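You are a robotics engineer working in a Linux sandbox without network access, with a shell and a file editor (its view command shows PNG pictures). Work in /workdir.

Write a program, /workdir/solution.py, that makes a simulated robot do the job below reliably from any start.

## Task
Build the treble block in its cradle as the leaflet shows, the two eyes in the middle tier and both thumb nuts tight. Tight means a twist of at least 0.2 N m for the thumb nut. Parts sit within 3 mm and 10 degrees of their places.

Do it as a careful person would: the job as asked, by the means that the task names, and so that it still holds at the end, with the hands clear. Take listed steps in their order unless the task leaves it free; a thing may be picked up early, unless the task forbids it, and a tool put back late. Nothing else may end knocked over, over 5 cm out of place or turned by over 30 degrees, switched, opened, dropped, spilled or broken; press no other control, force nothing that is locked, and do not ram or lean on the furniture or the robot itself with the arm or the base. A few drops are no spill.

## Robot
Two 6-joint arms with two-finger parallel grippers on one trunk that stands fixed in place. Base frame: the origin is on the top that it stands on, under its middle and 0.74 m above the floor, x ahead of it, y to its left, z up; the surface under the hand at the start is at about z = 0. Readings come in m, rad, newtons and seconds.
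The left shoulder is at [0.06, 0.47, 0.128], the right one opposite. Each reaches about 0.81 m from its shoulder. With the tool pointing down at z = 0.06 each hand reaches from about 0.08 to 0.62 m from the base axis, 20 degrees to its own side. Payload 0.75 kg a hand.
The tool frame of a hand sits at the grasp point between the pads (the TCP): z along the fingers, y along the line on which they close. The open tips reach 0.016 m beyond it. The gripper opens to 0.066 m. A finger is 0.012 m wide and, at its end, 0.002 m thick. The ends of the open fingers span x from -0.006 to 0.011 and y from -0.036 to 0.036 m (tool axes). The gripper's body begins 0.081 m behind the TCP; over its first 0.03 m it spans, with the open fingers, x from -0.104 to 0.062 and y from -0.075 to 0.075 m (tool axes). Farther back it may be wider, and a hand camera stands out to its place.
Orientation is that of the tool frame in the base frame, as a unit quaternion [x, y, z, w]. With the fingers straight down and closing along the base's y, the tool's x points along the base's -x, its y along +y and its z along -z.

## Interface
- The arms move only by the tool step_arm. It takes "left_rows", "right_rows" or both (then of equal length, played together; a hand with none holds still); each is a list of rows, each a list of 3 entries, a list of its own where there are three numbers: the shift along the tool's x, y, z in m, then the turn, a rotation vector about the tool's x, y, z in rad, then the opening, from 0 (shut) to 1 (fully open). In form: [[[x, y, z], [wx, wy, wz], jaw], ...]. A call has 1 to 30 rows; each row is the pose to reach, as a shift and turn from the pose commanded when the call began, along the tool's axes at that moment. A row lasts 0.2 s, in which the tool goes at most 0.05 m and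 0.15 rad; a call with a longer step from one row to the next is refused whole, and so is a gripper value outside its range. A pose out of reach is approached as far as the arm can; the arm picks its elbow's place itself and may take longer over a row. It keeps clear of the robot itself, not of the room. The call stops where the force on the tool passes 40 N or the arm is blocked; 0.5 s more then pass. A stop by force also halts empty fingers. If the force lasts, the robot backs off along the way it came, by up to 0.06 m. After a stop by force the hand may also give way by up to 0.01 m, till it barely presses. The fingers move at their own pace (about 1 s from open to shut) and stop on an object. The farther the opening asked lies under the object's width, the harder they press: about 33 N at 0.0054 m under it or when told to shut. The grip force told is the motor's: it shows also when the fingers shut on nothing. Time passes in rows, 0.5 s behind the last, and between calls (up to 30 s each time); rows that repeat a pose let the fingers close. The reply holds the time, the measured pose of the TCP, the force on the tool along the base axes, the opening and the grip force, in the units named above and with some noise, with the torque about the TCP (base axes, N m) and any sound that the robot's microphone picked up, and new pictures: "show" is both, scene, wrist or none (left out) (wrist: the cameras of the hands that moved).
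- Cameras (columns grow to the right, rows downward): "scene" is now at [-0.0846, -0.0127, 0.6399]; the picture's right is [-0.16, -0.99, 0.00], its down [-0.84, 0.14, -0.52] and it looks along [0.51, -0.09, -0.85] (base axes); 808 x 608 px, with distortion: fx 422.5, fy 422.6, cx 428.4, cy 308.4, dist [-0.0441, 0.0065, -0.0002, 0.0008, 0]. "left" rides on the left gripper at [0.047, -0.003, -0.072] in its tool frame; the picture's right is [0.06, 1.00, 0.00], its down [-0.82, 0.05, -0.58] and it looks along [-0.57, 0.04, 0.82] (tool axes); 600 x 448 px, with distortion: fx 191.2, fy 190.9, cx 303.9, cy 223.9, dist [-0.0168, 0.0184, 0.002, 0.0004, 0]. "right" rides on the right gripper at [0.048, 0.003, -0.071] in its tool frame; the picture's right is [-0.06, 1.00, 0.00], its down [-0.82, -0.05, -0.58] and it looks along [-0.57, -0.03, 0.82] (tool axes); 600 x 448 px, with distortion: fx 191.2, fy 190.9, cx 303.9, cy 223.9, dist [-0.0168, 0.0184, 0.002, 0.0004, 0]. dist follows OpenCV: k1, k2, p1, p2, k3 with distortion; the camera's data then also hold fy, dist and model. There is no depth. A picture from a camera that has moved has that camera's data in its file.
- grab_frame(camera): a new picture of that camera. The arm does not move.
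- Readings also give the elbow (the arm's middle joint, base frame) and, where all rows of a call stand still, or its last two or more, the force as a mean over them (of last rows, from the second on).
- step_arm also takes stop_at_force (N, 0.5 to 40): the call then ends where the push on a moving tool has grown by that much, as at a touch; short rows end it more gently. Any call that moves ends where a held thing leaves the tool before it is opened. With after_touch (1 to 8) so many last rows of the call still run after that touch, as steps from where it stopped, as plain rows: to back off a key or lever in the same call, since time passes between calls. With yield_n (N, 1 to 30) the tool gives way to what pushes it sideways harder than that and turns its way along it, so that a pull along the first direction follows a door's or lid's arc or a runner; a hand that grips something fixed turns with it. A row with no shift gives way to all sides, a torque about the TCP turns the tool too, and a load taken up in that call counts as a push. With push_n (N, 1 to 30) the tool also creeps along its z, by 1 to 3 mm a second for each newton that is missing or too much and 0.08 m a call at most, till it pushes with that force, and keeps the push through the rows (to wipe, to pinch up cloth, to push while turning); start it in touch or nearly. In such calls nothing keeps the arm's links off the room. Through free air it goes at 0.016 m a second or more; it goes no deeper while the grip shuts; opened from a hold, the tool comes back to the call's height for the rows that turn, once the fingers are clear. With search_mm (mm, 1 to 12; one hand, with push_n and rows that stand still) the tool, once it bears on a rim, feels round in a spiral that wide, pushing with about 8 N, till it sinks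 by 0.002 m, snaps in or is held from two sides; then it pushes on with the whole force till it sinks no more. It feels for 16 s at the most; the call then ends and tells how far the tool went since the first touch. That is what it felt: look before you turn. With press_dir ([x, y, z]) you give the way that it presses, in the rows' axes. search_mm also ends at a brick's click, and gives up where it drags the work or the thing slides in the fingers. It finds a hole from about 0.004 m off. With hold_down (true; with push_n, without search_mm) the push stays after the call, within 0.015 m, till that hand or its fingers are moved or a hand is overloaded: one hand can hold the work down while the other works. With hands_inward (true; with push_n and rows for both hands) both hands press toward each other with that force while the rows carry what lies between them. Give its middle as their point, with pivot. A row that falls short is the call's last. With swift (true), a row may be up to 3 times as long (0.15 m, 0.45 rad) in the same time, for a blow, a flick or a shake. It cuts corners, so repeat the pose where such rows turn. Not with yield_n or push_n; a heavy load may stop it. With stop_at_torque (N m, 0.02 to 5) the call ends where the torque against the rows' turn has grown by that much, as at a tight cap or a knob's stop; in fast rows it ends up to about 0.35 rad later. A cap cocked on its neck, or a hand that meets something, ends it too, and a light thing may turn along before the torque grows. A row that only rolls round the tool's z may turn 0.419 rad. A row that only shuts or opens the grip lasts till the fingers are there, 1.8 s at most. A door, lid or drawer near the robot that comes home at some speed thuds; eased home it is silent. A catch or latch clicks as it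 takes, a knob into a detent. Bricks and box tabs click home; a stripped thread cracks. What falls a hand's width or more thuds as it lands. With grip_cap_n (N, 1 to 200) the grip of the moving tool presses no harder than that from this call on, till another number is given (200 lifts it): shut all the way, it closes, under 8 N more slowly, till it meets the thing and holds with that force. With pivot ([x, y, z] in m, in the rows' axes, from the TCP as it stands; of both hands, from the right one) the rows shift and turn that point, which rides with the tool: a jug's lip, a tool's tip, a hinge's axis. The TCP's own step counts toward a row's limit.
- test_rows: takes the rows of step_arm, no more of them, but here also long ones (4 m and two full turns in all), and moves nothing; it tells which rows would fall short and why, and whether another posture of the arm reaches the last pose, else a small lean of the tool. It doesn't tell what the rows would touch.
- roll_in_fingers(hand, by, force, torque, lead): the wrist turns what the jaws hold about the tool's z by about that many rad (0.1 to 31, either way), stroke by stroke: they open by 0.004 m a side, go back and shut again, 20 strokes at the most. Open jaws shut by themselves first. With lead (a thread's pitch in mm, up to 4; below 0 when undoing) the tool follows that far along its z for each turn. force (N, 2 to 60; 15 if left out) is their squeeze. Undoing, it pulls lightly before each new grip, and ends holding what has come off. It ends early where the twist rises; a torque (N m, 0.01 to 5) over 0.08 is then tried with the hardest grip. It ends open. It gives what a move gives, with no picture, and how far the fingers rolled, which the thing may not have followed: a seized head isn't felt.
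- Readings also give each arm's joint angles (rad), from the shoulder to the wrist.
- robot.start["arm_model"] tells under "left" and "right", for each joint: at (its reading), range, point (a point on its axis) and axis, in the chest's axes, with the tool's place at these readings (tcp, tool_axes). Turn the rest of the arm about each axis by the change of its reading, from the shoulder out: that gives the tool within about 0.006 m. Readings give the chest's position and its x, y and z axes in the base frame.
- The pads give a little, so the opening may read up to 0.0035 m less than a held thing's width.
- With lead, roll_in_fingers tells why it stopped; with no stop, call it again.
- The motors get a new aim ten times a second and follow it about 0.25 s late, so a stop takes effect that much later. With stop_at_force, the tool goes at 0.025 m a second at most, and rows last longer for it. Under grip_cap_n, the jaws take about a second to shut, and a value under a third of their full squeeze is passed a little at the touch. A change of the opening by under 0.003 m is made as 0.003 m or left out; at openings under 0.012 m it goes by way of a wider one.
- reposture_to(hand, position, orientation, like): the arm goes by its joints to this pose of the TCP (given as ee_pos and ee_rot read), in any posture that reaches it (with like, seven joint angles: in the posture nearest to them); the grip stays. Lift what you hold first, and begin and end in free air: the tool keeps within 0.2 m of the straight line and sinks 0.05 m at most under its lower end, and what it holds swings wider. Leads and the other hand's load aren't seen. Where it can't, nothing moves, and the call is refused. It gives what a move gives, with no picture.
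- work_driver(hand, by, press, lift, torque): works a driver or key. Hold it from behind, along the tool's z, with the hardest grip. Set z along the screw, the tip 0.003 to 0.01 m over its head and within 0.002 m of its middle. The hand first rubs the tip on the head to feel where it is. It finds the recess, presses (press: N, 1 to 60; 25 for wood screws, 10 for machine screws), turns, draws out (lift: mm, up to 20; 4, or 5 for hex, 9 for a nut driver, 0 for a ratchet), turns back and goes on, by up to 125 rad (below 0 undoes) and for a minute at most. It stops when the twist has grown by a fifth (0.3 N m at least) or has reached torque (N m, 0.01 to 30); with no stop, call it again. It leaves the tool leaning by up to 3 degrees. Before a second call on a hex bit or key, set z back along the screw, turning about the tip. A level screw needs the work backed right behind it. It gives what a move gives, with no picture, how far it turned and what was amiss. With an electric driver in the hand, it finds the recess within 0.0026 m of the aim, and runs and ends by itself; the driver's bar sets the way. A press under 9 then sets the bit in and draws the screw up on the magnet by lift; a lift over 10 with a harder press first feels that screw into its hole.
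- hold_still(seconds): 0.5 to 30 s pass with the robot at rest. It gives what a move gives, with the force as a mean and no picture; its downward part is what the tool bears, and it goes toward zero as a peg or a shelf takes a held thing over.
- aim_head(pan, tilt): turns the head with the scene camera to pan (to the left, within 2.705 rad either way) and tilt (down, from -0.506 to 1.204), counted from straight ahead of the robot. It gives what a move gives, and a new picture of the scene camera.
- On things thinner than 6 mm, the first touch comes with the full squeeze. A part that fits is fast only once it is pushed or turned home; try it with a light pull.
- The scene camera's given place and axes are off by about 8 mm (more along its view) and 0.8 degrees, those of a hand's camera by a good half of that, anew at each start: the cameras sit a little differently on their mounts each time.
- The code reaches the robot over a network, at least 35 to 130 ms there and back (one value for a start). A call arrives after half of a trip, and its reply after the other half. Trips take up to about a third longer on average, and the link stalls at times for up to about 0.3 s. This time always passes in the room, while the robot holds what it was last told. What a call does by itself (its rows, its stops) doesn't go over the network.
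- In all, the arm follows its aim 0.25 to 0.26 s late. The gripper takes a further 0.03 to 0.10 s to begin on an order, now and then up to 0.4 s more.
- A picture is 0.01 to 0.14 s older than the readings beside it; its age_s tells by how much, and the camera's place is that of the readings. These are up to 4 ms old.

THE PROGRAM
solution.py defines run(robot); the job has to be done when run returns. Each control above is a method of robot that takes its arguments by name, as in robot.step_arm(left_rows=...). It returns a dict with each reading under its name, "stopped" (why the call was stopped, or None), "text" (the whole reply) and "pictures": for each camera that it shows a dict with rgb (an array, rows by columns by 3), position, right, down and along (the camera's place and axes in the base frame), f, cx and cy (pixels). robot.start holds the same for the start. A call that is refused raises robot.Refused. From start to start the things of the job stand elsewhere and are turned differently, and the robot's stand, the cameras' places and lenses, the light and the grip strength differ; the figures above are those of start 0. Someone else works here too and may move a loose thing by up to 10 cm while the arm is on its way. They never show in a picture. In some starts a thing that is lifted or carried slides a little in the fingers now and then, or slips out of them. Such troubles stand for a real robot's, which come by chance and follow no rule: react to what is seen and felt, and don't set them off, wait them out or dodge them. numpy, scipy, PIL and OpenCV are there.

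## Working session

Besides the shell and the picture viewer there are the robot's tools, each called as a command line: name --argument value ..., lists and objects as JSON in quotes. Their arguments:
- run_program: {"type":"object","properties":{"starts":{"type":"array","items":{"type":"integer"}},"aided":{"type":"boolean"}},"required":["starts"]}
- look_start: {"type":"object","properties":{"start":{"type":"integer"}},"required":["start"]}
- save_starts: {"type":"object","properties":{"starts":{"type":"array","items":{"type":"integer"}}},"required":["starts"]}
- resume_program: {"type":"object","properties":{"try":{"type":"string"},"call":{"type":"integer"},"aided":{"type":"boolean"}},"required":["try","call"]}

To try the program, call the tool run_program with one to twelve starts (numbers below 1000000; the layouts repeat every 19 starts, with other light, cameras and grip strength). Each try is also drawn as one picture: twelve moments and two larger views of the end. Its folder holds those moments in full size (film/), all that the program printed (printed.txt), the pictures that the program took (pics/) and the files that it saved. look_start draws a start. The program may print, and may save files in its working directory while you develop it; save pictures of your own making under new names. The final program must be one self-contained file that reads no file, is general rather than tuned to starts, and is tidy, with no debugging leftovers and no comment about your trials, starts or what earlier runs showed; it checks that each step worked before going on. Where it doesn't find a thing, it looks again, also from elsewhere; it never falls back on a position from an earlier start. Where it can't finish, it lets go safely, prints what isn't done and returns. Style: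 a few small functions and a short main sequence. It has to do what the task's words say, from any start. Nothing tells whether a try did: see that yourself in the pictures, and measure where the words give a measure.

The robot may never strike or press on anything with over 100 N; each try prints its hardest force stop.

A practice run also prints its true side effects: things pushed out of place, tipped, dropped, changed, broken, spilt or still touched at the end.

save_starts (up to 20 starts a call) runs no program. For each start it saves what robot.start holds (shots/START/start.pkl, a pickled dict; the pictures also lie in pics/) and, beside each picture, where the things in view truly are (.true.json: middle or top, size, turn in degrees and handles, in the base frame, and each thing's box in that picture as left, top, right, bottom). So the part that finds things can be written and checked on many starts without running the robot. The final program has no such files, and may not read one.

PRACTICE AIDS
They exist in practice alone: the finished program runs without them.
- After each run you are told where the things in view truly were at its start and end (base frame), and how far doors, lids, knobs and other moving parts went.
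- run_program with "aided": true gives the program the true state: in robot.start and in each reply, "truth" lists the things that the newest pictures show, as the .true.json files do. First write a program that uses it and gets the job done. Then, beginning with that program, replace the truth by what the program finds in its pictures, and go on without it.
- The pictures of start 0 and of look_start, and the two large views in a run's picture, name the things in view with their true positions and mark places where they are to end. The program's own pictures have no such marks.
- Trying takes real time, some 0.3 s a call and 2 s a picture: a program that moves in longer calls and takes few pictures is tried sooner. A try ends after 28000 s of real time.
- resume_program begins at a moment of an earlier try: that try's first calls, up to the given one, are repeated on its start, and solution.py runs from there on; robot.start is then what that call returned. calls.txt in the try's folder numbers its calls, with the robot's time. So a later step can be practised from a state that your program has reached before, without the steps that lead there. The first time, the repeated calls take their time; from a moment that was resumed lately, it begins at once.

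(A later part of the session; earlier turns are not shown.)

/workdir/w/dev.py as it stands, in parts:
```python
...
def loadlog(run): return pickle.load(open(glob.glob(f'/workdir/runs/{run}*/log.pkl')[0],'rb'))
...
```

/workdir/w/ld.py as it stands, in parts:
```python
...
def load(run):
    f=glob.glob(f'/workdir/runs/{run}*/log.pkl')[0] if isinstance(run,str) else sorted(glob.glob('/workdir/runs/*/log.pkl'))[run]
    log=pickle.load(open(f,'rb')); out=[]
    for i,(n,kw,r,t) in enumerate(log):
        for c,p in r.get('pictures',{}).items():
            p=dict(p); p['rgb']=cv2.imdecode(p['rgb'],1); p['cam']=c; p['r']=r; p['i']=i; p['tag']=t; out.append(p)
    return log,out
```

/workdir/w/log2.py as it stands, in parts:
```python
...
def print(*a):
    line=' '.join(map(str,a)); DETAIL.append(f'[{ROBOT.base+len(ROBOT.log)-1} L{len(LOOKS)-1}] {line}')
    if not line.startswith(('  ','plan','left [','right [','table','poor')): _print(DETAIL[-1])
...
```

View /workdir/runs/029_start41/film.png

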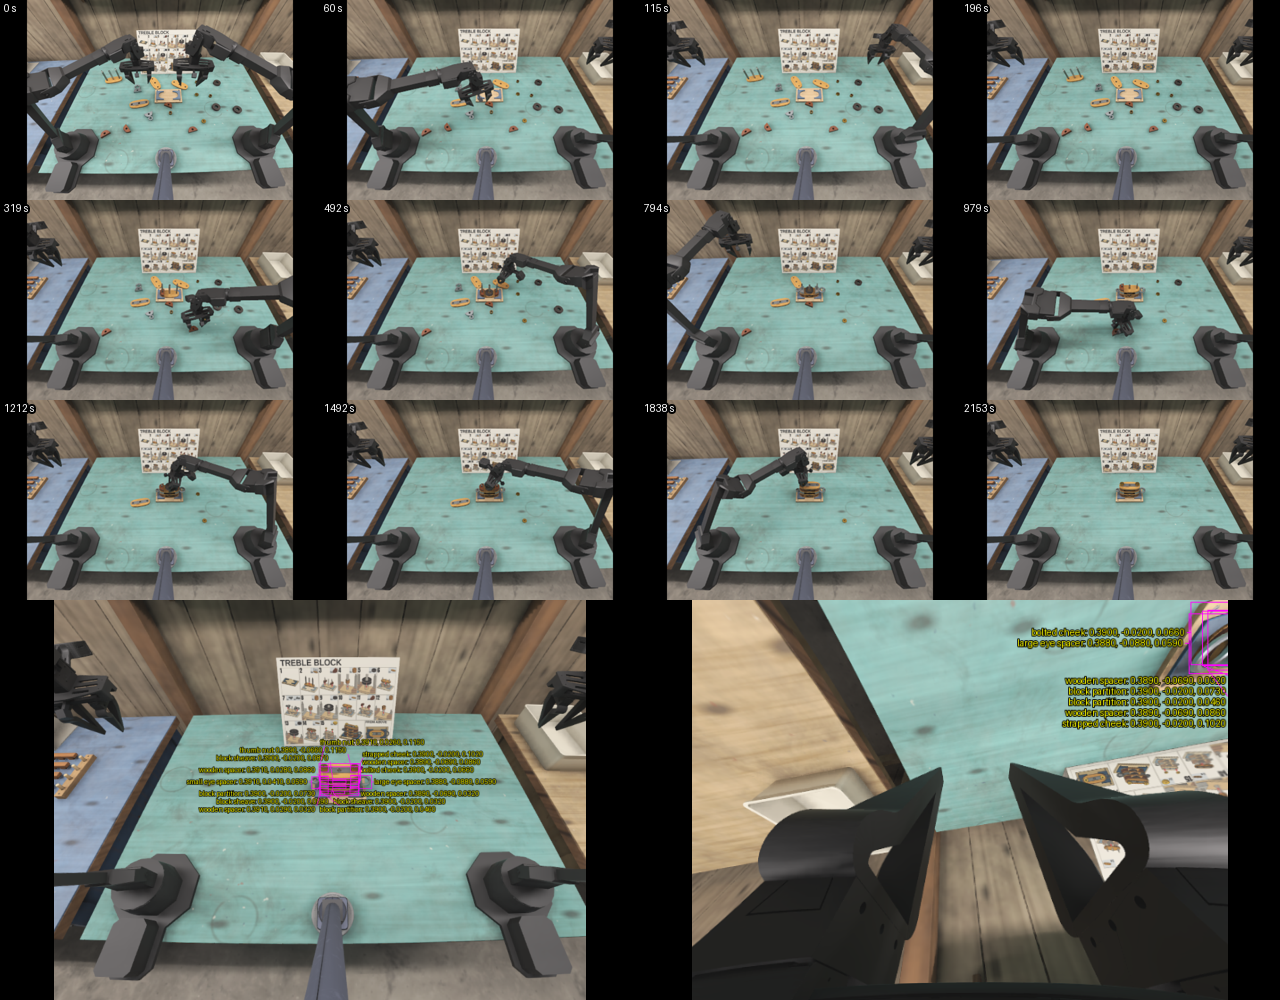

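```bash
cd /workdir; cut -c1-170 runs/029_start41/detail.txt | grep -v "  line\|  pick" | head -190
```

```text
[7 L-1] table [ 0.002 -0.643  0.788  0.628] [ 0.594 -0.222  0.594  0.207] []
[33 L-1] left [  8.3   6.8 -10.5 -15.    9.  -28.6] [ 0.  -0.4  1.4 -0.4 -2.3  0. ] [-1.4  4.1 -0.4  1.9 -2.5  2.2] [ 0.2 -0.3 -0.1  0.4 -0.4 -0.5] [-2.3 -4.4  7.8 -6.9 -
[33 L-1] right [-11.2   1.   -2.   60.2 -13.5  12.8] [ 0.  -0.1 -0.6 -0.6  1.1  0. ] [-1.2 -1.3  3.4  5.8  2.6 -1.6] [-0.1  0.  -0.1  0.7 -0.6 -0.2] [-5.8  0.8 -7.5 -9.5 
[34 L-1]   STEP 0 bolted cheek
[34 L-1] plan bolted cheek 1.8 left direct w 12 lean 15 drop 0 take 0.2 put 0.7 [0.55 0.4 ]
[39 L1]   width 11.3 of 12.0 29.5
[45 L5]   lower 0 [-0.2 -0.1  0.8 -0.4  2.5 -0.6] [-8.3 14.3 -1.4]
[47 L6]   put [-0.1 -0.1  0.7 -3.2  1.7  4.3] share 0.85
[48 L6]   STEP 1 wooden spacer
[48 L6] plan wooden spacer 2.9 left direct w 28 lean -35 drop 0 take 0.4 put 0.6 [0.16 0.22]
[53 L8]   width 26.6 of 28.0 29.0
[58 L11]   lower 87 [-2.   2.   1.3  0.6  2.2 -8.1] [ 0.6 -3.3  6. ]
[60 L12]   lower 74 [-0.6 -0.1  0.4 -2.  -4.7 -4.1] [ 1.2 -3.1  5.1]
[61 L12]   lower 56 [-0.4  0.2  0.  -1.4 -4.2 -3.7] [ 1.3 -3.7  6.1]
[62 L12]   lower 37 [-0.7 -0.3  0.1 -1.9 -5.3 -1.3] [-0.1  0.   4.8]
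[63 L12]   lower 19 [-0.7 -0.1  0.6 -2.3 -4.2 -0.7] [ 0.8 -2.   4.8]
[64 L12]   lower 0 [-0.2 -0.1  0.7 -3.  -2.8  1.7] [ 1.5 -1.7  4.6]
[66 L13]   put [-0.  -0.1 -1.6  1.8  3.4 41.5] share 0.72
[67 L13]   STEP 2 wooden spacer
[67 L13] plan wooden spacer 3.0 right direct w 54 lean -15 drop 0 take 0.2 put 0.6 [ 0.15 -0.15]
[74 L15]   width 51.8 of 53.6 28.9
[79 L19]   lower 87 [ 0.5  0.  -0.2 -1.9 -5.4  3.5] [3.2 4.  6.2]
[82 L21]   lower 74 [ 0.1  0.8  0.9  0.  -6.6  2. ] [3.6 4.  5.9]
[83 L21]   lower 56 [ 0.5  1.   0.1 -1.3 -8.  -2.6] [2.4 2.5 5. ]
[84 L21]   lower 37 [-0.2  0.5  0.5 -3.1  2.3  4.1] [3.9 3.8 5.8]
[85 L21]   lower 19 [ 0.1  0.8  0.7 -1.3  1.2  0.6] [2.6 3.2 5.6]
[86 L21]   lower 0 [-0.2  1.3  5.2 -1.5  6.1 -5.2] [ 4.2  2.9 14.8]
[87 L22] wiggle wooden spacer 0 5.2 [-1.5  1.1  5.   2.5 10.6  0.8] [ 6.3  2.9 11.7]
[88 L23] wiggle wooden spacer 0 5.0 [-1.6  1.1  4.9  4.5 10.  -4.9] [-5.4 -7.9  6.5]
[89 L23]   bear [-1.6  1.   5.1  3.8  9.4 -4.5] [-6.9 -8.9  8.4]
[90 L23]   bear [-1.6  1.   5.1  3.7  9.2 -4.6] [ -7.4 -11.4  13. ]
[92 L24]   put [-1.1  0.5 -0.6  2.6 31.3  4.2] share 0.92
[93 L24]   STEP 3 bush
[93 L24] plan bush 2.9 right direct w 19 lean -35 drop 0 take 0.3 put 0.7 [ 0.38 -0.3 ]
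[97 L26]   width 18.5 of 19.4 29.0
[103 L30]   lower 74 [-0.6  0.3  0.8 -2.5  1.9 -3.1] [1.9 4.5 5.6]
[104 L30]   lower 56 [-0.6  0.4  0.9 -0.4  2.1 -4.3] [1.4 5.2 6.2]
[105 L30]   lower 37 [-0.6  0.4  0.8 -1.1  3.4 -0.6] [1.1 4.8 5.7]
[106 L30]   lower 19 [-0.3  0.5  0.1  1.3  2.1 -4.2] [-0.9  0.6  4.7]
[107 L30]   lower 0 [-0.5  0.1  1.2  0.8  5.2 -4.5] [0.9 5.2 5.5]
[109 L31]   put [-0.1  0.3 -0.   0.9  4.4  0. ] share 0.97
[110 L31]   STEP 4 sheave
[110 L31] plan sheave 4.0 right direct w 52 lean -15 drop 7 take 0.2 put 3.6 [ 0.29 -0.32]
[115 L33]   width 49.3 of 51.7 29.5
[120 L36]   lower 74 [-0.4  0.1  0.9  4.3  1.   0.3] [3.  2.2 5.5]
[121 L36]   lower 60 [ 0.4  0.4 -0.2  4.  -1.8 -2.9] [3.2 5.  5.9]
[122 L36]   lower 45 [-0.3  0.6  0.9  3.9  0.4 -4.1] [3.2 4.  5. ]
[123 L36]   lower 30 [-0.7  0.4  0.8  0.1 -1.7 -1.2] [2.3 3.9 6.4]
[125 L37]   lower 7 [-0.2  0.9  0.8  2.6  0.5 -3.9] [3.1 4.4 5.5]
[127 L38]   put [-0.5 -0.5  0.6 -0.2 -6.1  0. ] share 0.95
[128 L38]   STEP 5 partition
[128 L38] plan partition 1.8 right direct w 58 lean -15 drop 0 take 1.0 put 0.7 [ 0.49 -0.1 ]
[132 L40]   width 57.1 of 58.0 29.0
[136 L43]   lower 70 [ 0.2 -0.3  0.1 -3.5  0.3  5.7] [4.1 6.1 5.7]
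[138 L44]   lower 57 [-0.3 -0.3  0.2  1.3 -1.6 -1.6] [3.1 5.7 6.4]
[139 L44]   lower 38 [ 0.1 -0.7  1.7  2.2 -1.6 -0.6] [2.  4.3 6.4]
[140 L44]   lower 19 [-0.3 -0.1  0.5  0.7 -0.1 -0.9] [2.2 2.2 4.5]
[141 L44]   lower 0 [ 0.2 -0.8  0.2 -1.  -1.4 -3. ] [3.  3.9 5.3]
[143 L45]   put [  0.3  -0.6  -0.5 -14.5  14.2  -3.7] share 0.90
[144 L45]   STEP 6 small eye
[144 L45] plan small eye 1.0 left direct w 53 lean -15 drop 0 take 0.2 put 0.5 [0.25 0.1 ]
[151 L47]   width 52.4 of 53.4 29.0
[155 L50]   lower 60 [-0.5  1.  -1.9  3.5 -6.9 -6.9] [ 0.9 -0.7  2.8]
[157 L51]   lower 47 [-0.5  0.7 -0.3  7.  -1.4  0.5] [ 2.2 -3.5  4.2]
[158 L51]   lower 31 [-0.7  0.7  0.1  6.8 -0.3  3.6] [ 1.7 -1.5  4.2]
[159 L51]   lower 16 [-0.1  0.4 -0.2  3.2 -1.2  2.1] [ 0.7 -3.3  4.8]
[160 L51]   lower 0 [-0.4  0.1 -0.4  1.7 -1.7  4.5] [ 2.3 -2.6  3.9]
[162 L52]   put [ -0.    0.2  -2.1  12.4 -10.2   2.1] share 0.82
[163 L52]   STEP 7 large eye
[163 L52] plan large eye 6.3 left direct w 54 lean -35 drop 2 take 0.8 put 1.6 [0.43 0.2 ]
[168 L54]   width 52.4 of 53.6 29.1
[173 L57]   lower 60 [-0.4  1.  -0.8  2.7  7.1 -1.8] [ 2.9 -2.5  4.5]
[176 L59]   lower 47 [-0.1  0.1  0.3  0.9  1.4 -2.4] [ 2.2 -2.2  4. ]
[177 L59]   lower 32 [ 0.3  0.1  0.9 -0.9  0.7 -1.3] [ 1.7 -1.5  3.7]
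[178 L59]   lower 17 [-0.4 -0.6 -0.6 -1.3  2.8 -1.9] [-1.6  2.2  1.3]
[179 L59]   lower 2 [ 0.6 -0.   0.9 -1.9  0.7 -1.3] [ 1.3 -1.4  4.8]
[181 L60]   put [ 0.4  0.2 -1.1 -7.9 -6.6 -4.1] share 0.89
[182 L60]   STEP 8 bush
[182 L60] plan bush 1.1 right direct w 19 lean -15 drop 0 take 0.4 put 0.6 [ 0.26 -0.03]
[189 L62]   width 18.5 of 19.4 29.3
[195 L67]   lower 47 [-0.5  0.6  0.4 -1.6  0.8 -1.4] [3.6 4.8 6.6]
[196 L67]   lower 32 [-0.8  0.6  0.4 -0.5  1.3 -1.9] [2.9 3.3 5.4]
[197 L67]   lower 16 [-0.7  0.9  1.  -2.6  0.7 -6.4] [3.6 4.  6.5]
[198 L67]   lower 0 [-0.9  1.   1.8  1.3  2.7 -1.7] [ 3.9  3.7 10.2]
[200 L68]   put [ 0.1  0.6 -2.1 -5.1 -0.9 -0. ] share 0.89
[201 L68]   STEP 9 sheave
[201 L68] plan sheave 1.0 right direct w 52 lean -15 drop 0 take 0.3 put 0.6 [ 0.27 -0.45]
[206 L70]   width 49.3 of 51.7 28.9
[212 L74]   lower 47 [-0.   0.6  1.1  0.9  2.  -2.1] [-0.4 -0.8  3.8]
[213 L74]   lower 30 [ 0.   1.3  1.8  3.3  2.4 -5. ] [3.7 3.9 5.8]
[215 L75]   lower 6 [ 0.1 -0.2 -1.2 -6.2 -8.4 -1. ] [-2.5 -4.   3. ]
[216 L75]   lower 0 [-0.4  0.5  0.7 -1.8 -7.1 -2.4] [2.9 4.3 5.6]
[218 L76]   put [-0.6  0.6  0.6 -7.7  4.7  0. ] share 0.95
[219 L76]   STEP 10 partition
[219 L76] plan partition 6.4 left direct w 58 lean 25 drop 0 take 4.2 put 0.4 [0.51 0.08]
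[229 L80]   width 57.1 of 58.0 28.6
[234 L83]   lower 43 [0.2 0.2 0.8 2.3 3.5 5. ] [ 2.8 -1.5  5. ]
[236 L84]   lower 30 [ 0.3  0.3  7.3  2.5 -5.7 -0.9] [ 7.5 -5.7 15.2]
[237 L85] wiggle partition 30 7.3 [-0.4 -1.1 -3.2 -6.4 -2.7 -4.4] [-3.7  3.9  0.5]
[238 L85]   lower 13 [-0.5 -0.9 -0.7 -8.3 -1.1 -0.2] [ 0.9 -0.4  4.9]
[239 L85]   lower 0 [ 0.5 -0.6  1.6 -5.  -2.7 -3. ] [ 1.6 -1.2  7.2]
[241 L86]   put [ 0.1 -0.7 -0.3 -1.6 -7.2 -2.4] share 0.95
[242 L86]   STEP 11 wooden spacer
[242 L86] plan wooden spacer 4.0 right direct w 54 lean -25 drop 0 take 0.6 put 0.6 [ 0.31 -0.02]
[250 L88]   width 51.8 of 53.6 29.1
[255 L91]   lower 33 [-0.  -0.2 -0.4 -2.6  5.5  0.6] [0.9 1.3 5.5]
[257 L92]   lower 20 [ 1.3 -1.5  7.3 -1.6 -7.6 -5.8] [ 7.6  7.9 14.8]
[258 L93] wiggle wooden spacer 20 7.3 [ 0.4 -0.  -3.9  1.5  5.8  1.5] [1.8 0.8 1.9]
[259 L93]   lower 0 [ 0.5 -0.6  1.2  0.7 -1.2  0.8] [3.7 4.5 5.1]
[261 L94]   put [ 0.5  0.   0.3  1.4  1.1 21.3] share 0.77
[262 L94]   STEP 12 wooden spacer
[262 L94] plan wooden spacer 4.3 left stopover w 28 lean -25 drop 0 take 0.3 put 0.3 [0.13 0.34]
[269 L96]   width 26.6 of 28.0 29.3
[274 L99]   lower 0 [ 0.1 -0.5  0.5 -3.3  1.9 -2.4] [ 1.1 -3.5  4.3]
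[276 L100]   put [ -0.   -0.3   0.4  -7.3   3.1 -17.2] share 0.73
[277 L100] plan wooden spacer 0.9 right direct w 28 lean 5 drop 0 take 0.3 put 0.3 [0.13 0.06]
[286 L102]   width 26.6 of 28.0 28.7
[291 L105]   lower 33 [ 0.4 -0.1 -0.7 -3.2 -3.4  0.5] [3.9 5.1 6. ]
[294 L107]   lower 20 [-0.   0.5  0.   0.3  0.4  2.2] [2.7 4.  6.2]
[295 L107]   lower 10 [ 0.   0.5 -0.1 -0.1  0.9 -1. ] [3.7 4.1 6.9]
[296 L107]   lower 0 [-0.2  0.6  0.3 -0.6  1.1 -3.1] [2.8 4.5 6.1]
[298 L108]   put [-0.2  0.4 -0.6 -1.3 -0.7 -3. ] share 0.92
[299 L108]   STEP 13 bush
[299 L108] plan bush 1.2 right direct w 19 lean -15 drop 0 take 0.4 put 0.6 [ 0.51 -0.23]
[303 L110]   width 18.9 of 19.4 28.7
[308 L114]   lower 20 [ 0.6 -0.1  0.3 -6.2  0.1 -2. ] [3.8 4.  5.8]
[309 L114]   lower 10 [ 0.4 -0.   0.1 -5.2  0.5 -4.4] [3.9 4.6 5.9]
[310 L114]   lower 0 [ 0.4  0.1  0.6 -1.9 -1.9 -0.8] [4.1 4.8 8.9]
[312 L115]   put [ 0.6  0.1 -0.1  9.  20.2  0.1] share 0.94
[313 L115]   STEP 14 sheave
[313 L115] plan sheave 1.0 right direct w 52 lean -15 drop 0 take 0.3 put 0.6 [ 0.5  -0.38]
[317 L117]   width 49.3 of 51.7 29.1
[321 L120]   lower 20 [ 0.8  0.1 -0.9  0.7 -1.2  5.5] [3.8 5.2 6.2]
[325 L123]   lower 6 [-0.7  1.1  6.8  6.1  5.5 -0.8] [ 0.9  1.  12.8]
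[326 L124] wiggle sheave 6 6.8 [-0.6  1.1  5.8  9.8  8.2  1.8] [ 1.5  1.9 10.8]
[327 L124]   bear [-0.7  1.2  5.8 11.1  7.7  2.3] [-5.9 -8.2  8.9]
[328 L124]   bear [-0.9  1.4  5.7 12.8  8.7  6.6] [-3.6 -6.6 11.7]
[329 L125] wiggle sheave 6 5.7 [-0.7  1.8  3.7  7.4  7.1 -0.2] [ 2.7  2.6 14.4]
[333 L128]   lower 6 [ 0.2  0.9  3.8 -2.1 -2.1  2.5] [ 7.5  7.4 12.4]
[334 L129] wiggle sheave 6 3.8 [-0.5  0.9  3.   4.2  6.4 -0.7] [-4.7 -7.1  5.7]
[335 L129]   bear [-0.4  1.1  3.   4.7  8.  -0.2] [ 7.6  7.3 15.5]
[336 L129]   lower 0 [-0.6  1.3  8.9  5.1 10.1 -1.3] [ 8.5  9.5 19. ]
[337 L130] wiggle sheave 0 8.9 [-1.   1.7  8.4 13.9 12.2  2.5] [ 3.4  1.3 15.1]
[338 L131] wiggle sheave 0 8.4 [-0.8  1.7  7.  11.9 13.3 -1.7] [-3.3 -5.8 10.7]
[339 L131]   bear [-0.8  1.7  7.1 14.8 11.  -0. ] [ 2.9  0.4 16.8]
[341 L132]   put [-0.1  0.7  5.1  5.8 -0.3  0.1] share 0.74
[341 L132] not seated sheave [-0.1  0.7  5.1  5.8 -0.3  0.1] share 0.74
[344 L133]   put [-0.   0.5  4.6  4.3 -2.   0.1] share 0.67
[344 L133] not seated sheave [-0.   0.5  4.6  4.3 -2.   0.1] share 0.67
[347 L134]   put [-0.1  0.7  5.1  7.9  1.4  0.1] share 0.71
[347 L134] not seated sheave [-0.1  0.7  5.1  7.9  1.4  0.1] share 0.71
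[349 L134] Trying again, as the sheave does not lie in its place
[351 L135] fit sheave 1.07 (array([ 0.389, -0.015,  0.087]), 'tilt 3')
[351 L135] on posts sheave [  1.1  -0.8   8.  -11.8 -39.    4. ]
[351 L136] plan sheave 4.3 right direct w 52 lean 15 drop 0 take 0.2 put 3.3 [ 0.39 -0.01]
[356 L138]   width 49.7 of 51.7 28.8
[357 L138]   lower 0 [  1.4  -0.8   7.3 -10.5 -12.1   5.5] [-10.5 -15.2   4.7]
[358 L138]   bear [  1.4  -1.    7.2 -10.3 -12.1   4.4] [-11.  -16.2   7. ]
[359 L138]   bear [ 1.5 -1.1  7.  -7.4 -9.   4.4] [-13.5 -18.9   9.5]
[360 L138]   bear [ 1.5 -1.2  7.1 -7.  -9.2  2.4] [-12.3 -19.6  13.8]
[361 L139] wiggle sheave 0 7.1 [ 1.  -1.   5.9 -9.3 -2.7  0.5] [ -9.4 -14.5  13.4]
[363 L140]   put [  0.9  -0.7   5.6 -22.1  -4.6  -0.4] share 0.81
[363 L140] not seated sheave [  0.9  -0.7   5.6 -22.1  -4.6  -0.4] share 0.81
[366 L141]   put [ 0.1 -0.  -0.   0.  -0.  -0.2] share 0.12
[366 L141] not seated sheave [ 0.1 -0.  -0.   0.  -0.  -0.2] share 0.12
[369 L142]   put [ 0.2 -0.1 -0.1  0.  -0.  -0. ] share 0.11
[369 L142] not seated sheave [ 0.2 -0.1 -0.1  0.  -0.  -0. ] share 0.11
[371 L142] Trying again, as the sheave does not lie in its place
[373 L143] fit sheave 1.08 (array([ 0.389, -0.015,  0.085]), 'tilt 2')
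[373 L143] on posts sheave [ 0.8 -0.   6.  15.8 13.8  1.3]
[373 L144] plan sheave 4.9 right direct w 52 lean -25 drop 0 take 0.5 put 3.5 [ 0.39 -0.01]
[377 L146]   width 50.9 of 51.7 29.3
[378 L146]   lower 0 [ 0.1 -0.3  6.3 -2.5 -3.8  0.3] [16.4 18.   2.3]
[379 L146]   bear [ 0.1 -0.5  6.4 -2.1 -8.6 -4.6] [ 6.2  6.5 11.6]
[380 L147] wiggle sheave 0 6.4 [  1.1  -0.4   5.7  -6.5 -14.3  -0.1] [ 3.9  1.3 11.1]
[381 L148] wiggle sheave 0 5.7 [  1.3  -0.4   5.1  -7.4 -12.9  -2.4] [-8.  -9.6  5.4]
[382 L148]   bear [  1.2  -0.4   5.1  -7.3 -12.7  -2.4] [ 6.4  3.4 14.1]
[384 L149]   put [ 0.3 -0.3  3.8 -2.8 -2.1 -0. ] share 0.88
[384 L149] not seated sheave [ 0.3 -0.3  3.8 -2.8 -2.1 -0. ] share 0.88
[387 L150]   put [ 0.3 -0.3  3.9 -1.9 -1.5 -0. ] share 0.86
[387 L150] not seated sheave [ 0.3 -0.3  3.9 -1.9 -1.5 -0. ] share 0.86
[390 L151]   put [ 0.4 -0.1  3.8 -2.5 -4.1 -0. ] share 0.86
[390 L151] not seated sheave [ 0.4 -0.1  3.8 -2.5 -4.1 -0. ] share 0.86
[392 L151] Trying again, as the sheave does not lie in its place
[394 L152] fit sheave 1.06 (array([ 0.389, -0.017,  0.085]), 'tilt 7')
[394 L152] on posts sheave [ -0.2  -0.3   6.6 -15.6  59.   -2.6]
[394 L153] plan sheave 5.0 left direct w 52 lean -25 drop 0 take 0.6 put 3.6 [ 0.39 -0.02]
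[401 L155]   width 50.6 of 51.7 28.5
[402 L155]   lower 0 [ 0.  -0.6  6.2 -1.  12.9 -1.9] [-16.7  21.2   0.7]
[403 L155]   bear [-0.1 -0.6  6.1 -3.7 10.5 -2.2] [-11.6  16.4   4. ]
```

```bash
cd /workdir && cat > w/tr.py <<'E'
"""tr.py RUN a b name... : truth of things near the cradle between calls a and b"""
from dev import *
log=loadlog(sys.argv[1]); a,b=int(sys.argv[2]),int(sys.argv[3])
for i,(n,kw,r,_) in enumerate(log):
    if a<=i<=b and r.get('truth') and r['pictures']:
        print(i,*[f"{t['name'][-10:]} {np.round(np.array(t['centre'])*1e3,1)} z{np.round(np.array(t['foot_top_z'])*1e3,1)} y{t['yaw']:.0f} |" for t in r['truth'] if any(k in t['name'] for k in sys.argv[5:]) and t['foot_top_z'][1]>float(sys.argv[4])*1e-3])
E
python3 w/tr.py 029_start41 312 345 85 sheave; python3 w/tr.py 029_start41 470 510 85 sheave; cat w/lk.py; cut -c1-170 runs/029_start41/detail.txt | awk -F'[[ ]' '$2>=479'
```

```text
312 heave bush [389. -20.  86.] z[78. 94.] y-32 |
315 heave bush [389. -20.  86.] z[78. 94.] y-32 |
316 heave bush [389. -20.  86.] z[78. 94.] y-32 |
318 heave bush [389. -20.  86.] z[78. 94.] y-32 |
319 heave bush [389. -20.  86.] z[78. 94.] y-32 | ock sheave [333. -42. 150.] z[141. 158.] y-136 |
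320 heave bush [389. -20.  86.] z[78. 94.] y-32 | ock sheave [389. -21. 118.] z[110. 126.] y-137 |
322 heave bush [389. -20.  86.] z[78. 94.] y-32 | ock sheave [388. -19. 105.] z[ 97. 113.] y-137 |
323 heave bush [389. -20.  86.] z[78. 94.] y-32 | ock sheave [389. -21. 106.] z[ 97. 114.] y-137 |
324 heave bush [389. -20.  86.] z[78. 94.] y-32 | ock sheave [389. -20. 105.] z[ 97. 113.] y-137 |
326 heave bush [390. -19.  86.] z[78. 94.] y-32 | ock sheave [390. -19.  97.] z[ 89. 106.] y-136 |
329 heave bush [390. -19.  86.] z[78. 94.] y-31 | ock sheave [390. -19.  95.] z[ 87. 104.] y-137 |
330 heave bush [390. -20.  97.] z[ 89. 105.] y-31 | ock sheave [390. -19. 106.] z[ 98. 115.] y-137 |
331 heave bush [390. -20.  97.] z[ 89. 105.] y-31 | ock sheave [390. -20. 107.] z[ 99. 115.] y-136 |
332 heave bush [389. -20.  95.] z[ 87. 103.] y-31 | ock sheave [390. -20. 105.] z[ 97. 113.] y-136 |
334 heave bush [389. -19.  86.] z[78. 94.] y-31 | ock sheave [390. -19.  95.] z[ 86. 103.] y-137 |
337 heave bush [390. -19.  86.] z[78. 94.] y-31 | ock sheave [390. -18.  94.] z[ 86. 103.] y-136 |
338 heave bush [390. -19.  86.] z[78. 94.] y-30 | ock sheave [390. -19.  93.] z[ 84. 101.] y-137 |
341 heave bush [390. -19.  86.] z[78. 94.] y-31 | ock sheave [390. -19.  93.] z[ 84. 101.] y-137 |
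344 heave bush [390. -19.  86.] z[78. 94.] y-31 | ock sheave [390. -19.  93.] z[ 84. 101.] y-137 |
470 heave bush [391. -20.  86.] z[78. 94.] y-29 | ock sheave [391. -21.  89.] z[81. 98.] y-138 |
471 heave bush [391. -20.  86.] z[78. 94.] y-29 | ock sheave [391. -21.  89.] z[81. 98.] y-138 |
479 heave bush [391. -20.  86.] z[78. 94.] y-28 | ock sheave [391. -20.  89.] z[81. 98.] y-137 |
482 heave bush [391. -20.  86.] z[78. 94.] y-28 | ock sheave [391. -20.  89.] z[81. 98.] y-137 |
485 heave bush [391. -20.  86.] z[78. 94.] y-28 | ock sheave [391. -20.  89.] z[81. 98.] y-137 |
491 heave bush [391. -20.  86.] z[78. 94.] y-28 | ock sheave [391. -20.  89.] z[81. 98.] y-137 |
492 heave bush [391. -20.  86.] z[78. 94.] y-28 | ock sheave [391. -20.  89.] z[81. 98.] y-137 |
494 heave bush [391. -20.  86.] z[78. 94.] y-28 | ock sheave [391. -20.  89.] z[81. 98.] y-137 |
496 heave bush [391. -20.  86.] z[78. 94.] y-28 | ock sheave [391. -20.  89.] z[81. 98.] y-137 |
497 heave bush [391. -20.  86.] z[78. 94.] y-28 | ock sheave [391. -20.  89.] z[81. 98.] y-137 |
498 heave bush [391. -20.  86.] z[78. 94.] y-28 | ock sheave [391. -20.  89.] z[81. 98.] y-137 |
500 heave bush [391. -20.  86.] z[78. 94.] y-28 | ock sheave [391. -20.  89.] z[81. 98.] y-137 |
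502 heave bush [391. -20.  86.] z[78. 94.] y-29 | ock sheave [391. -20.  89.] z[81. 97.] y-137 |
505 heave bush [391. -20.  86.] z[78. 94.] y-29 | ock sheave [391. -20.  89.] z[81. 98.] y-137 |
"""lk.py RUN [idx ...]: list the looks of a run or draw some."""
from dev import *
run=sys.argv[1]; log=loadlog(run); L=pickle.load(open(glob.glob(f'runs/{run}*/looks.pkl')[0],'rb'))
args=[a for a in sys.argv[2:] if not a.startswith('-')]; raw='-r' in sys.argv; full='-f' in sys.argv
if not args:
    for i,(n,side,cam,th,free,tool) in enumerate(L):
        print(i,n,side[0],(tool[:3,3]*1e3).round().astype(int),' '.join(f"{k[:3]}{'H' if h else 'B' if b else ''}:{s:.2f}" for k,T,s,h,b in th if s is not None and (h or b or s<.5 or k=='cradle')))
else:
    ims=[]
    for i in map(int,args):
        n,side,cam,th,free,tool=L[i]; v=View(unpack(log[n][2])['pictures'][side]); v.free=cv2.imdecode(free,0)
        im=draw(v,[] if raw else [(k,inv(cam)@T) for k,T,s,h,b in th if np.linalg.norm(T[:3,3]-cam[:3,3])<.35],*((1,None) if full else (2,(170,70,440,330))),gamma=.7)
        cv2.putText(im,str(i),(5,20),0,.7,(0,255,255),2); ims.append(im)
    cv2.imwrite('w/a.png',grid(ims,min(3,len(ims))))
[479 L180]   put [ 0.4 -0.1  3.4  0.1 -5.5  0.1] share 0.85
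[479 L180] not seated sheave [ 0.4 -0.1  3.4  0.1 -5.5  0.1] share 0.85
[482 L181]   put [  0.5  -0.    3.3  -0.8 -13.7  -0.1] share 0.83
[482 L181] not seated sheave [  0.5  -0.    3.3  -0.8 -13.7  -0.1] share 0.83
[485 L182]   put [ -0.2  -0.5   1.9  11.9 -15.1   0.2] share 0.83
[486 L182]   STEP 15 strapped cheek
[486 L182] plan strapped cheek 2.3 left direct w 58 lean -25 drop 0 take 0.9 put 0.6 [0.33 0.17]
[491 L183]   pick [-0.  -0.3  0.3] share 0.93
[492 L184]   pick [-0.5  0.1 -1. ] share 0.81
[493 L184]   width 57.2 of 58.0 28.3
[497 L187]   line 30 [ 0.8  0.7 -0.  -1.7 -2.2 -0.6] 0.86
[498 L188]   line 30 [-0.3 -0.2 -1.  -1.5  1.4 -0.2] 0.84
[499 L188]   lower 16 [-0.7 -0.4  0.6 -2.4  2.7  0.1] [ 1.6 -1.7  6.4]
[500 L189]   line 17 [-0.1  0.1 -0.8 -2.4 -0.7  0.2] 0.85
[501 L189]   lower 3 [-0.8 -0.3  8.2  1.1  6.1 -2.9] [ 5.4 -4.  15.9]
[502 L190] wiggle strapped cheek 3 8.2 [-0.5 -0.1 -0.7  4.4  2.7 -1.8] [-12.   12.6  -2.7]
[503 L190]   lower 0 [-0.6 -0.1  2.3  4.4  2.8 -1.6] [ 1.2 -0.1  7.2]
[505 L191]   put [  0.1  -0.3   2.   -5.2 -10.5   0.4] share 0.83
[506 L191]   STEP 16 nut
[506 L191] plan nut 16.1 right stopover w 25 lean -0 drop 0 take 0.2 put 0.2 [ 0.39 -0.21]
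[511 L192]   pick [0.7 0.5 0.4] share 0.76
[512 L193]   pick [ 1.   0.  -0.4] share 0.81
[513 L193]   width 24.5 of 25.2 28.7
[517 L196]   line 4 [-0.7 -0.9 -0.7 -4.1  0.9  2. ] 0.83
[518 L196]   lower 0 [-0.7 -1.  -0.2 -6.4  3.2  2.6] [0.  3.5 7.7]
[520 L197]   put [-0.3 -0.8 -1.  -1.   0.4 -0.1] share 0.81
[521 L197] plan nut 13.7 left direct w 25 lean -0 drop 0 take 0.2 put 13.4 [ 0.16 -0.  ]
[526 L198]   pick [ 1.4 -0.2  1.2] share 0.79
[527 L199]   pick [ 0.3 -0.4  0.9] share 0.75
[528 L199]   width 24.5 of 25.2 29.3
[530 L201] slid? nut 0.83 0.55 [ 0.7  0.1 -0.8  1.7 41.3  0.2]
[531 L203]   line 11 [-0.7  0.4 -2.5  2.9  4.7  1. ] 0.61
[532 L204]   line 11 [ 0.2 -0.  -1.9  3.5 -2.8 -0.3] 0.66
[533 L204]   lower 0 [-0.3 -0.5  5.9  3.7 -1.2 -0.2] [ 2.  -1.3  8.7]
[534 L204]   bear [ 0.2  0.3  1.1 13.1 -8.9 -0.4] [-10.9  17.5  -0.3]
[536 L204]   stroke 0 False q 2.69 lag 9 w 24.3 [-16.3, 22.5, -0.8] [-0.37, -0.18, 0.07]
[537 L205]   regrip [ 0.2 -1.2 -8.5] share 0.62 z 115.1
[540 L205]   stroke 1 False q 2.70 lag 3 w 24.3 [-4.6, 6.0, 1.5] [-0.29, -0.04, 0.0]
[541 L206]   regrip [-0.7 -1.  -6.6] share 0.71 z 113.9
[544 L206]   stroke 2 False q 2.69 lag 10 w 24.8 [-4.0, 5.7, 1.9] [0.13, 0.2, 0.09]
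[545 L207]   regrip [-0.2  0.  -3.4] share 0.73 z 113.3
[548 L207]   stroke 3 False q 2.70 lag 2 w 24.1 [5.0, -5.9, 9.0] [0.24, 0.34, 0.09]
[549 L208]   regrip [-0.4  0.2 -3.3] share 0.66 z 112.3
[552 L208]   stroke 4 False q 2.69 lag 9 w 24.3 [-13.2, 19.6, 0.7] [-0.01, 0.11, 0.06]
[553 L209]   regrip [-0.4 -1.  -3.7] share 0.72 z 110.9
[556 L209]   stroke 5 False q 2.70 lag 2 w 24.8 [7.2, -10.3, 10.2] [0.24, 0.12, 0.1]
[557 L210]   regrip [-7.8 -6.9 -0.1] share 0.00 z 110.9
[560 L210]   stroke 6 False q 2.69 lag 9 w 24.1 [12.6, -17.8, 14.2] [0.32, 0.39, 0.13]
[561 L211]   regrip [-0.8 -0.3 -1.5] share 0.67 z 109.6
[563 L211]   STOP stopped in row 19 (left hand): the torque grew by the amount asked; the commanded pose is now the measured one [] [0.12, 0.14, -0.11] 0.0247
[564 L211]   stroke 7 True q 0.53 lag 6 w 24.7 [-18.0, 24.2, -14.4] [-0.3, -0.41, 0.04]
[565 L212]   regrip [ 0.2 -0.1 -3.1] share 0.74 z 109.5
[567 L212]   twist 0.10 lag 12 w 24.5 [388.9  30.6 130.3] 29.3
[568 L212]   twist 0.08 lag 10 w 24.5 [388.9  30.6 130.3] 28.7
[569 L212]   twist 0.06 lag 10 w 24.5 [388.8  30.6 130.3] 28.8
[570 L212]   twist 0.05 lag 11 w 24.5 [388.8  30.6 130.3] 28.9
[571 L212]   twist 0.26 lag 25 w 24.5 [388.8  30.6 130.2] 29.6
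[572 L212]   twist 0.26 lag 25 w 24.5 [388.9  30.5 130.1] 28.9
[573 L212]   twist 0.20 lag 21 w 24.7 [388.8  30.4 130. ] 29.1
[573 L212]   stroke 8 True q -2.44 lag 21 w 24.7 [8.1, -11.2, 11.5] [0.34, 0.33, 0.26]
[574 L213]   regrip [-0.6  0.8 -1.5] share 0.73 z 109.3
[575 L213]   twist 0.29 lag 27 w 24.5 [389.1  31.  127.5] 29.1
[576 L213]   twist 0.29 lag 23 w 24.5 [389.1  30.7 127.5] 28.9
[577 L213]   twist 0.19 lag 18 w 24.7 [389.   30.6 127.3] 28.7
[578 L213]   twist 0.21 lag 16 w 24.7 [389.1  30.7 127.4] 28.6
[579 L213]   twist 0.11 lag 16 w 24.5 [389.1  30.8 127.3] 28.8
[580 L213]   twist 0.10 lag 14 w 24.3 [389.1  30.7 127.3] 28.8
[581 L213]   twist 0.11 lag 10 w 24.1 [389.1  30.6 126.9] 29.2
[581 L213]   stroke 9 True q -2.26 lag 10 w 24.1 [-2.1, 1.9, 1.4] [0.04, -0.03, 0.16]
[582 L214]   regrip [-0.1  0.2 -1.9] share 0.68 z 109.0
[583 L214]   twist 0.09 lag 15 w 24.5 [388.9  30.6 127. ] 28.3
[584 L214]   twist 0.08 lag 12 w 24.1 [389.   30.6 126.6] 29.0
[585 L214]   twist 0.02 lag 6 w 24.1 [389.2  30.9 126.8] 29.1
[586 L214]   twist 0.14 lag 11 w 24.1 [389.2  31.  126.7] 29.4
[587 L214]   twist 0.24 lag 16 w 24.1 [389.2  30.9 126.7] 28.8
[588 L214]   twist 0.28 lag 29 w 24.1 [389.2  30.6 126.8] 28.9
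[589 L214]   twist 0.35 lag 30 w 24.1 [388.9  30.  126.7] 29.3
[589 L214]   stroke 10 True q -2.11 lag 30 w 24.1 [-16.4, 21.5, -3.1] [-0.4, -0.32, 0.4]
[589 L214] tight after 10 5.5 [0.24 0.26 0.29] 29.3
[591 L214]   STEP 17 nut
[591 L214] plan nut 1.7 right direct w 25 lean -0 drop 0 take 0.3 put 1.4 [ 0.2  -0.22]
[597 L215]   pick [-0.1 -0.  -0.3] share 0.94
[598 L216]   pick [ 0.1 -0.3 -0.4] share 0.81
[599 L216]   width 24.8 of 25.2 29.0
[603 L219]   line 11 [-0.9  0.  -0.8 -1.8  5.8  6.3] 0.78
[604 L220]   line 11 [-0.5  0.5  0.7  1.3 -0.1  5.6] 0.84
[605 L221]   line 11 [-0.7 -0.4 -1.9 -4.   1.7  4.7] 0.78
[606 L222]   line 11 [-0.3 -0.  -0.1 -1.6  0.6  1.9] 0.79
[607 L222]   lower 0 [ -0.6  -0.1   0.3 -15.4   9.5   1.2] [-2.8 -3.   3.7]
[609 L222]   stroke 0 False q 2.69 lag 9 w 24.7 [6.3, 8.0, 10.4] [-0.2, 0.48, 0.03]
[610 L223]   regrip [ 0.2 -0.9 -6.2] share 0.72 z 114.9
[613 L223]   stroke 1 False q 2.69 lag 7 w 24.1 [-8.6, -11.6, 0.6] [0.48, -0.06, 0.1]
[614 L224]   regrip [ 0.  -1.  -2.6] share 0.71 z 114.1
[617 L224]   stroke 2 False q 2.69 lag 7 w 24.1 [-5.6, -7.5, 0.1] [0.15, -0.01, 0.06]
[618 L225]   regrip [ 0.6 -0.3 -4.7] share 0.72 z 113.6
[621 L225]   stroke 3 False q 2.69 lag 7 w 24.5 [0.9, 2.8, 5.0] [0.01, 0.14, 0.04]
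[622 L226]   regrip [-0.5 -0.7 -4.1] share 0.79 z 112.9
[625 L226]   stroke 4 False q 2.69 lag 10 w 24.8 [-9.3, -12.5, 0.2] [0.4, -0.08, 0.11]
[626 L227]   regrip [ 1.  -0.7 -3.6] share 0.81 z 111.9
[629 L227]   stroke 5 False q 2.69 lag 7 w 24.1 [-5.1, -5.4, 2.4] [0.04, 0.25, 0.03]
[630 L228]   regrip [-0.1 -0.2 -4.2] share 0.70 z 111.3
[633 L228]   stroke 6 False q 2.69 lag 10 w 24.1 [1.3, 2.7, 4.9] [-0.29, 0.27, 0.02]
[634 L229]   regrip [-0.1 -0.8 -3.4] share 0.74 z 110.2
[637 L229]   STOP stopped in row 19 (right hand): the torque grew by the amount asked; the commanded pose is now the measured one [] [0.02, 0.11, -0.28] 0.0243
[638 L229]   stroke 7 True q 0.86 lag 7 w 24.1 [-15.6, -19.2, -8.7] [0.35, -0.45, 0.01]
[639 L230]   regrip [-0.8  0.6  0.7] share 0.83 z 109.7
[640 L230]   twist 0.21 lag 24 w 24.7 [387.8 -62.2 130.4] 29.0
[641 L230]   twist 0.21 lag 17 w 24.7 [387.7 -62.2 130.4] 28.6
[642 L230]   twist 0.24 lag 22 w 24.7 [387.7 -62.1 130.4] 29.2
[643 L230]   twist 0.25 lag 27 w 24.7 [387.7 -62.1 130.2] 29.3
[644 L230]   twist 0.30 lag 25 w 24.7 [387.8 -62.  130.2] 28.8
[645 L230]   twist 0.27 lag 24 w 24.8 [387.8 -62.1 130.2] 28.6
[646 L230]   twist 0.27 lag 22 w 24.8 [387.8 -62.  130.2] 29.3
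[646 L230]   stroke 8 True q -2.44 lag 22 w 24.8 [7.2, 9.6, 3.2] [-0.12, 0.34, 0.32]
[646 L230] tight after 8 4.7 [0.28] 29.3
[648 L230] The block is built and both nuts are tight.
```

```bash
cd /workdir && python3 w/lk.py 029_start41 115 123 124 132 135 150 -r
```

```text
(no output)
```

View /workdir/w/a.png

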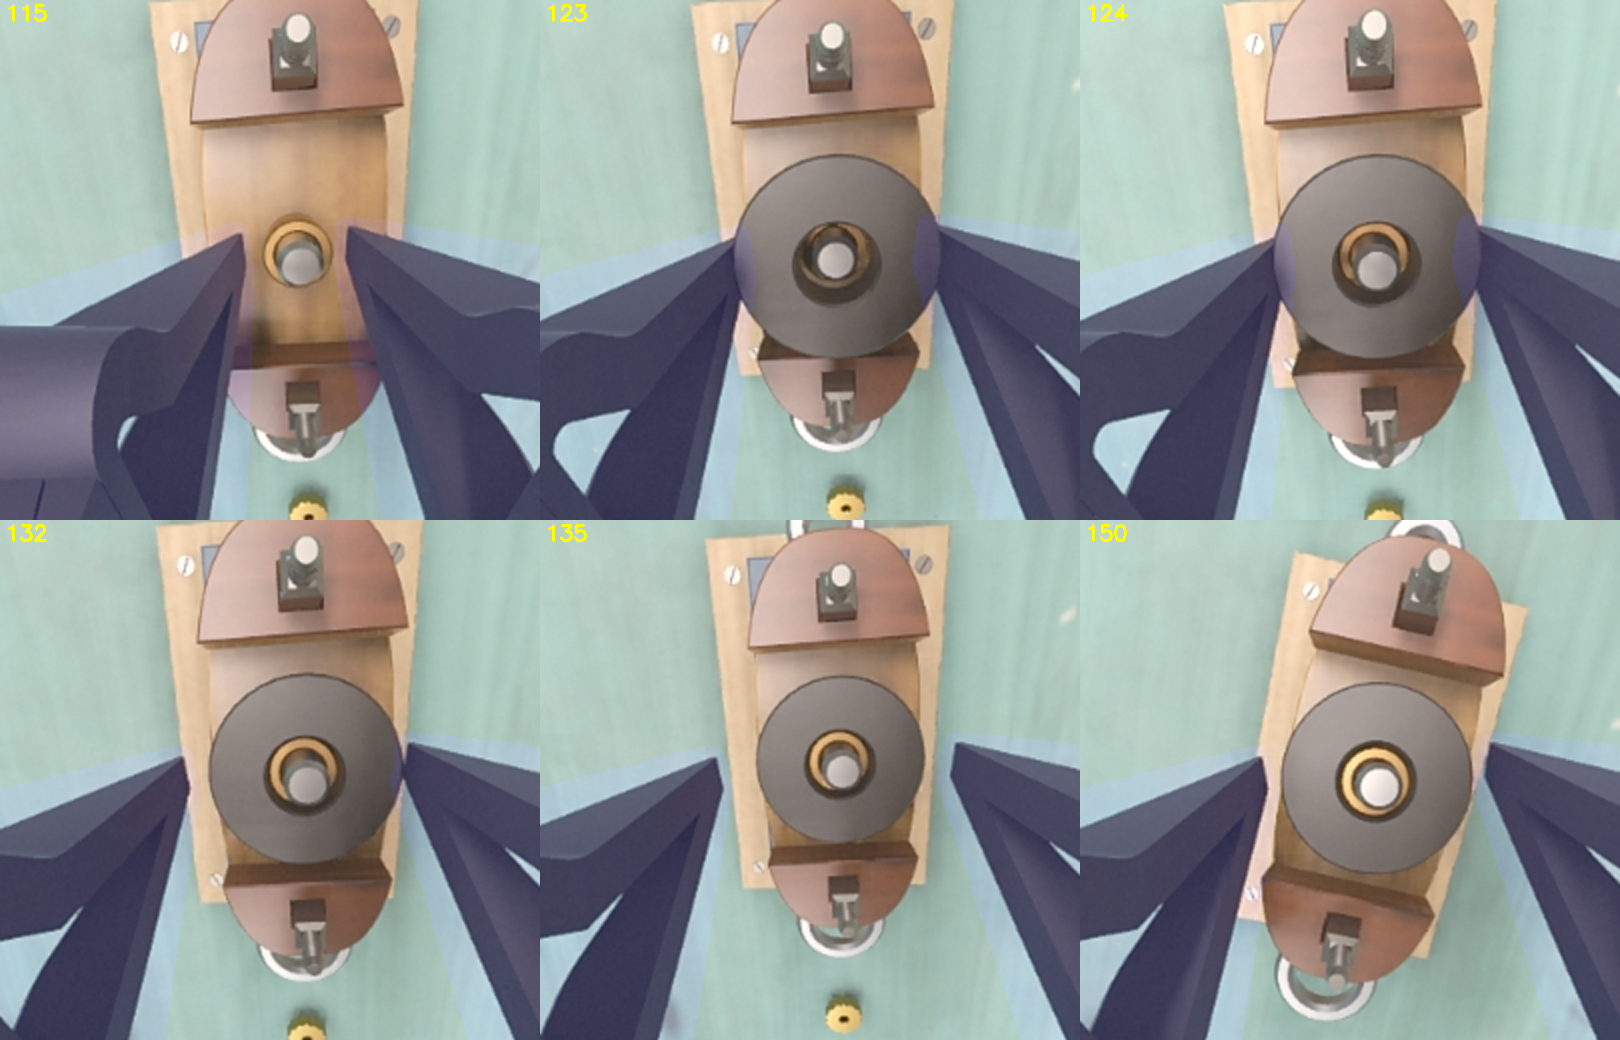

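```bash
cd /workdir && cat > w/t34.py <<'E'
from dev import *
import os
for d in sorted(glob.glob('runs/0[12]*')):
    if not os.path.exists(d+'/log.pkl') or d<'runs/018': continue
    log=pickle.load(open(d+'/log.pkl','rb')); seen={}
    for i,(n,kw,r,_) in enumerate(log):
        tr=r.get('truth') or []
        for s in [t for t in tr if t['name']=='block sheave' and t['foot_top_z'][0]>.02]:
            for b in [t for t in tr if t['name']=='sheave bush' and np.hypot(*(np.array(t['centre'])-s['centre'])[:2])<.004 and 0<=s['foot_top_z'][0]-t['foot_top_z'][0]+.001<.022]:
                seen.setdefault(round(b['foot_top_z'][0]/.027),[]).append((i,round((s['foot_top_z'][0]-b['foot_top_z'][0])*1e3),round(s['yaw']-b['yaw'])%360))
                sz=(b['size'],s['size'])
    for k,v in seen.items(): print(d[5:],k,v[:6])
print(sz)
E
python3 w/t34.py; cat runs/028_start40/printed.txt | tail -3; ls runs/028_start40 runs/029_start41
```

```text
018_start4 1 [(116, 17, 231), (117, 7, 231), (118, 0, 232), (119, 0, 240), (120, 0, 240), (121, 0, 240)]
020_start12 1 [(121, 20, 315), (122, 14, 316), (123, 13, 315), (124, 14, 316), (125, 13, 315), (126, 13, 316)]
020_start4 1 [(115, 18, 230), (116, 5, 230), (117, 0, 234), (118, 0, 235)]
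023_start12 1 [(17, 0, 315), (18, 0, 315), (19, 0, 315), (20, 0, 315), (21, 0, 315), (22, 0, 315)]
023_start12 2 [(115, 17, 345), (116, 20, 345), (117, 15, 345), (118, 9, 346), (119, 4, 0), (120, 1, 0)]
023_start12 3 [(230, 19, 160), (231, 20, 160), (232, 16, 160), (233, 6, 160), (234, 0, 159), (235, 0, 158)]
024_start12 1 [(0, 0, 315), (1, 0, 315), (2, 0, 315), (3, 0, 315), (4, 0, 315)]
024_start12 3 [(0, 0, 153), (1, 0, 153), (2, 0, 153), (3, 0, 153), (4, 0, 153), (5, 0, 153)]
024_start12 2 [(0, 0, 0), (1, 0, 0), (2, 0, 0), (3, 0, 0), (4, 0, 0), (5, 0, 0)]
029_start41 1 [(124, 20, 330), (125, 8, 330), (126, 0, 330), (127, 0, 330), (128, 0, 330), (129, 0, 330)]
029_start41 2 [(215, 4, 241), (216, 0, 241), (217, 0, 241), (218, 0, 241), (219, 0, 241), (220, 0, 241)]
029_start41 3 [(321, 19, 256), (322, 19, 255), (323, 19, 255), (324, 19, 255), (325, 12, 255), (326, 11, 256)]
([0.02, 0.02, 0.016], [0.052, 0.052, 0.016])
[512 L206] add sheave [ 0.523 -0.07 ] 1.45
[512 L206] Stopped, as the sheave cannot be got into its place. Not fitted: sheave, strapped cheek, nut, nut
real 2035 cpu 84
runs/028_start40:
calls.txt
detail.txt
film
film.png
log.pkl
looks.pkl
pics
printed.txt
solution.py
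states.pkl

runs/029_start41:
calls.txt
detail.txt
film
film.png
log.pkl
looks.pkl
pics
printed.txt
solution.py
states.pkl
```

```bash
cd /workdir
python3 w/tr.py 029_start47 116 123 15 bush; python3 w/t32.py 029_start47 33:bush 34:bush 35:bush; cp w/a.png w/b.png; python3 w/lk.py 029_start47 33 34 35 -r; python3 - <<'E'
import cv2,numpy as np
a,b=cv2.imread('/workdir/w/a.png'),cv2.imread('/workdir/w/b.png'); b=cv2.resize(b,None,fx=a.shape[1]/b.shape[1],fy=a.shape[1]/b.shape[1]); cv2.imwrite('/workdir/w/a.png',np.vstack([a,b[:,:a.shape[1]]]))
E
```

```text
121 heave bush [318. -25.  32.] z[24. 40.] y160 | heave bush [155.  47.   8.] z[ 0. 16.] y143 | heave bush [ 620. -308.    8.] z[ 0. 16.] y110 |
122 heave bush [318. -25.  32.] z[24. 40.] y160 | heave bush [155.  47.   8.] z[ 0. 16.] y143 | heave bush [ 620. -308.    8.] z[ 0. 16.] y110 |
33 bush blobs 6 1 fit bush 1.24 (([ 0.318, -0.016,  0.003]), 'tilt 13') err None 1.6s
34 bush blobs 6 1 fit bush 1.24 (([ 0.318, -0.016,  0.003]), 'tilt 13') err None 1.6s
35 bush blobs 10 5 fit bush 1.35 (([ 0.309, -0.019,  0.007]), 'tilt 48') err None 1.9s
```

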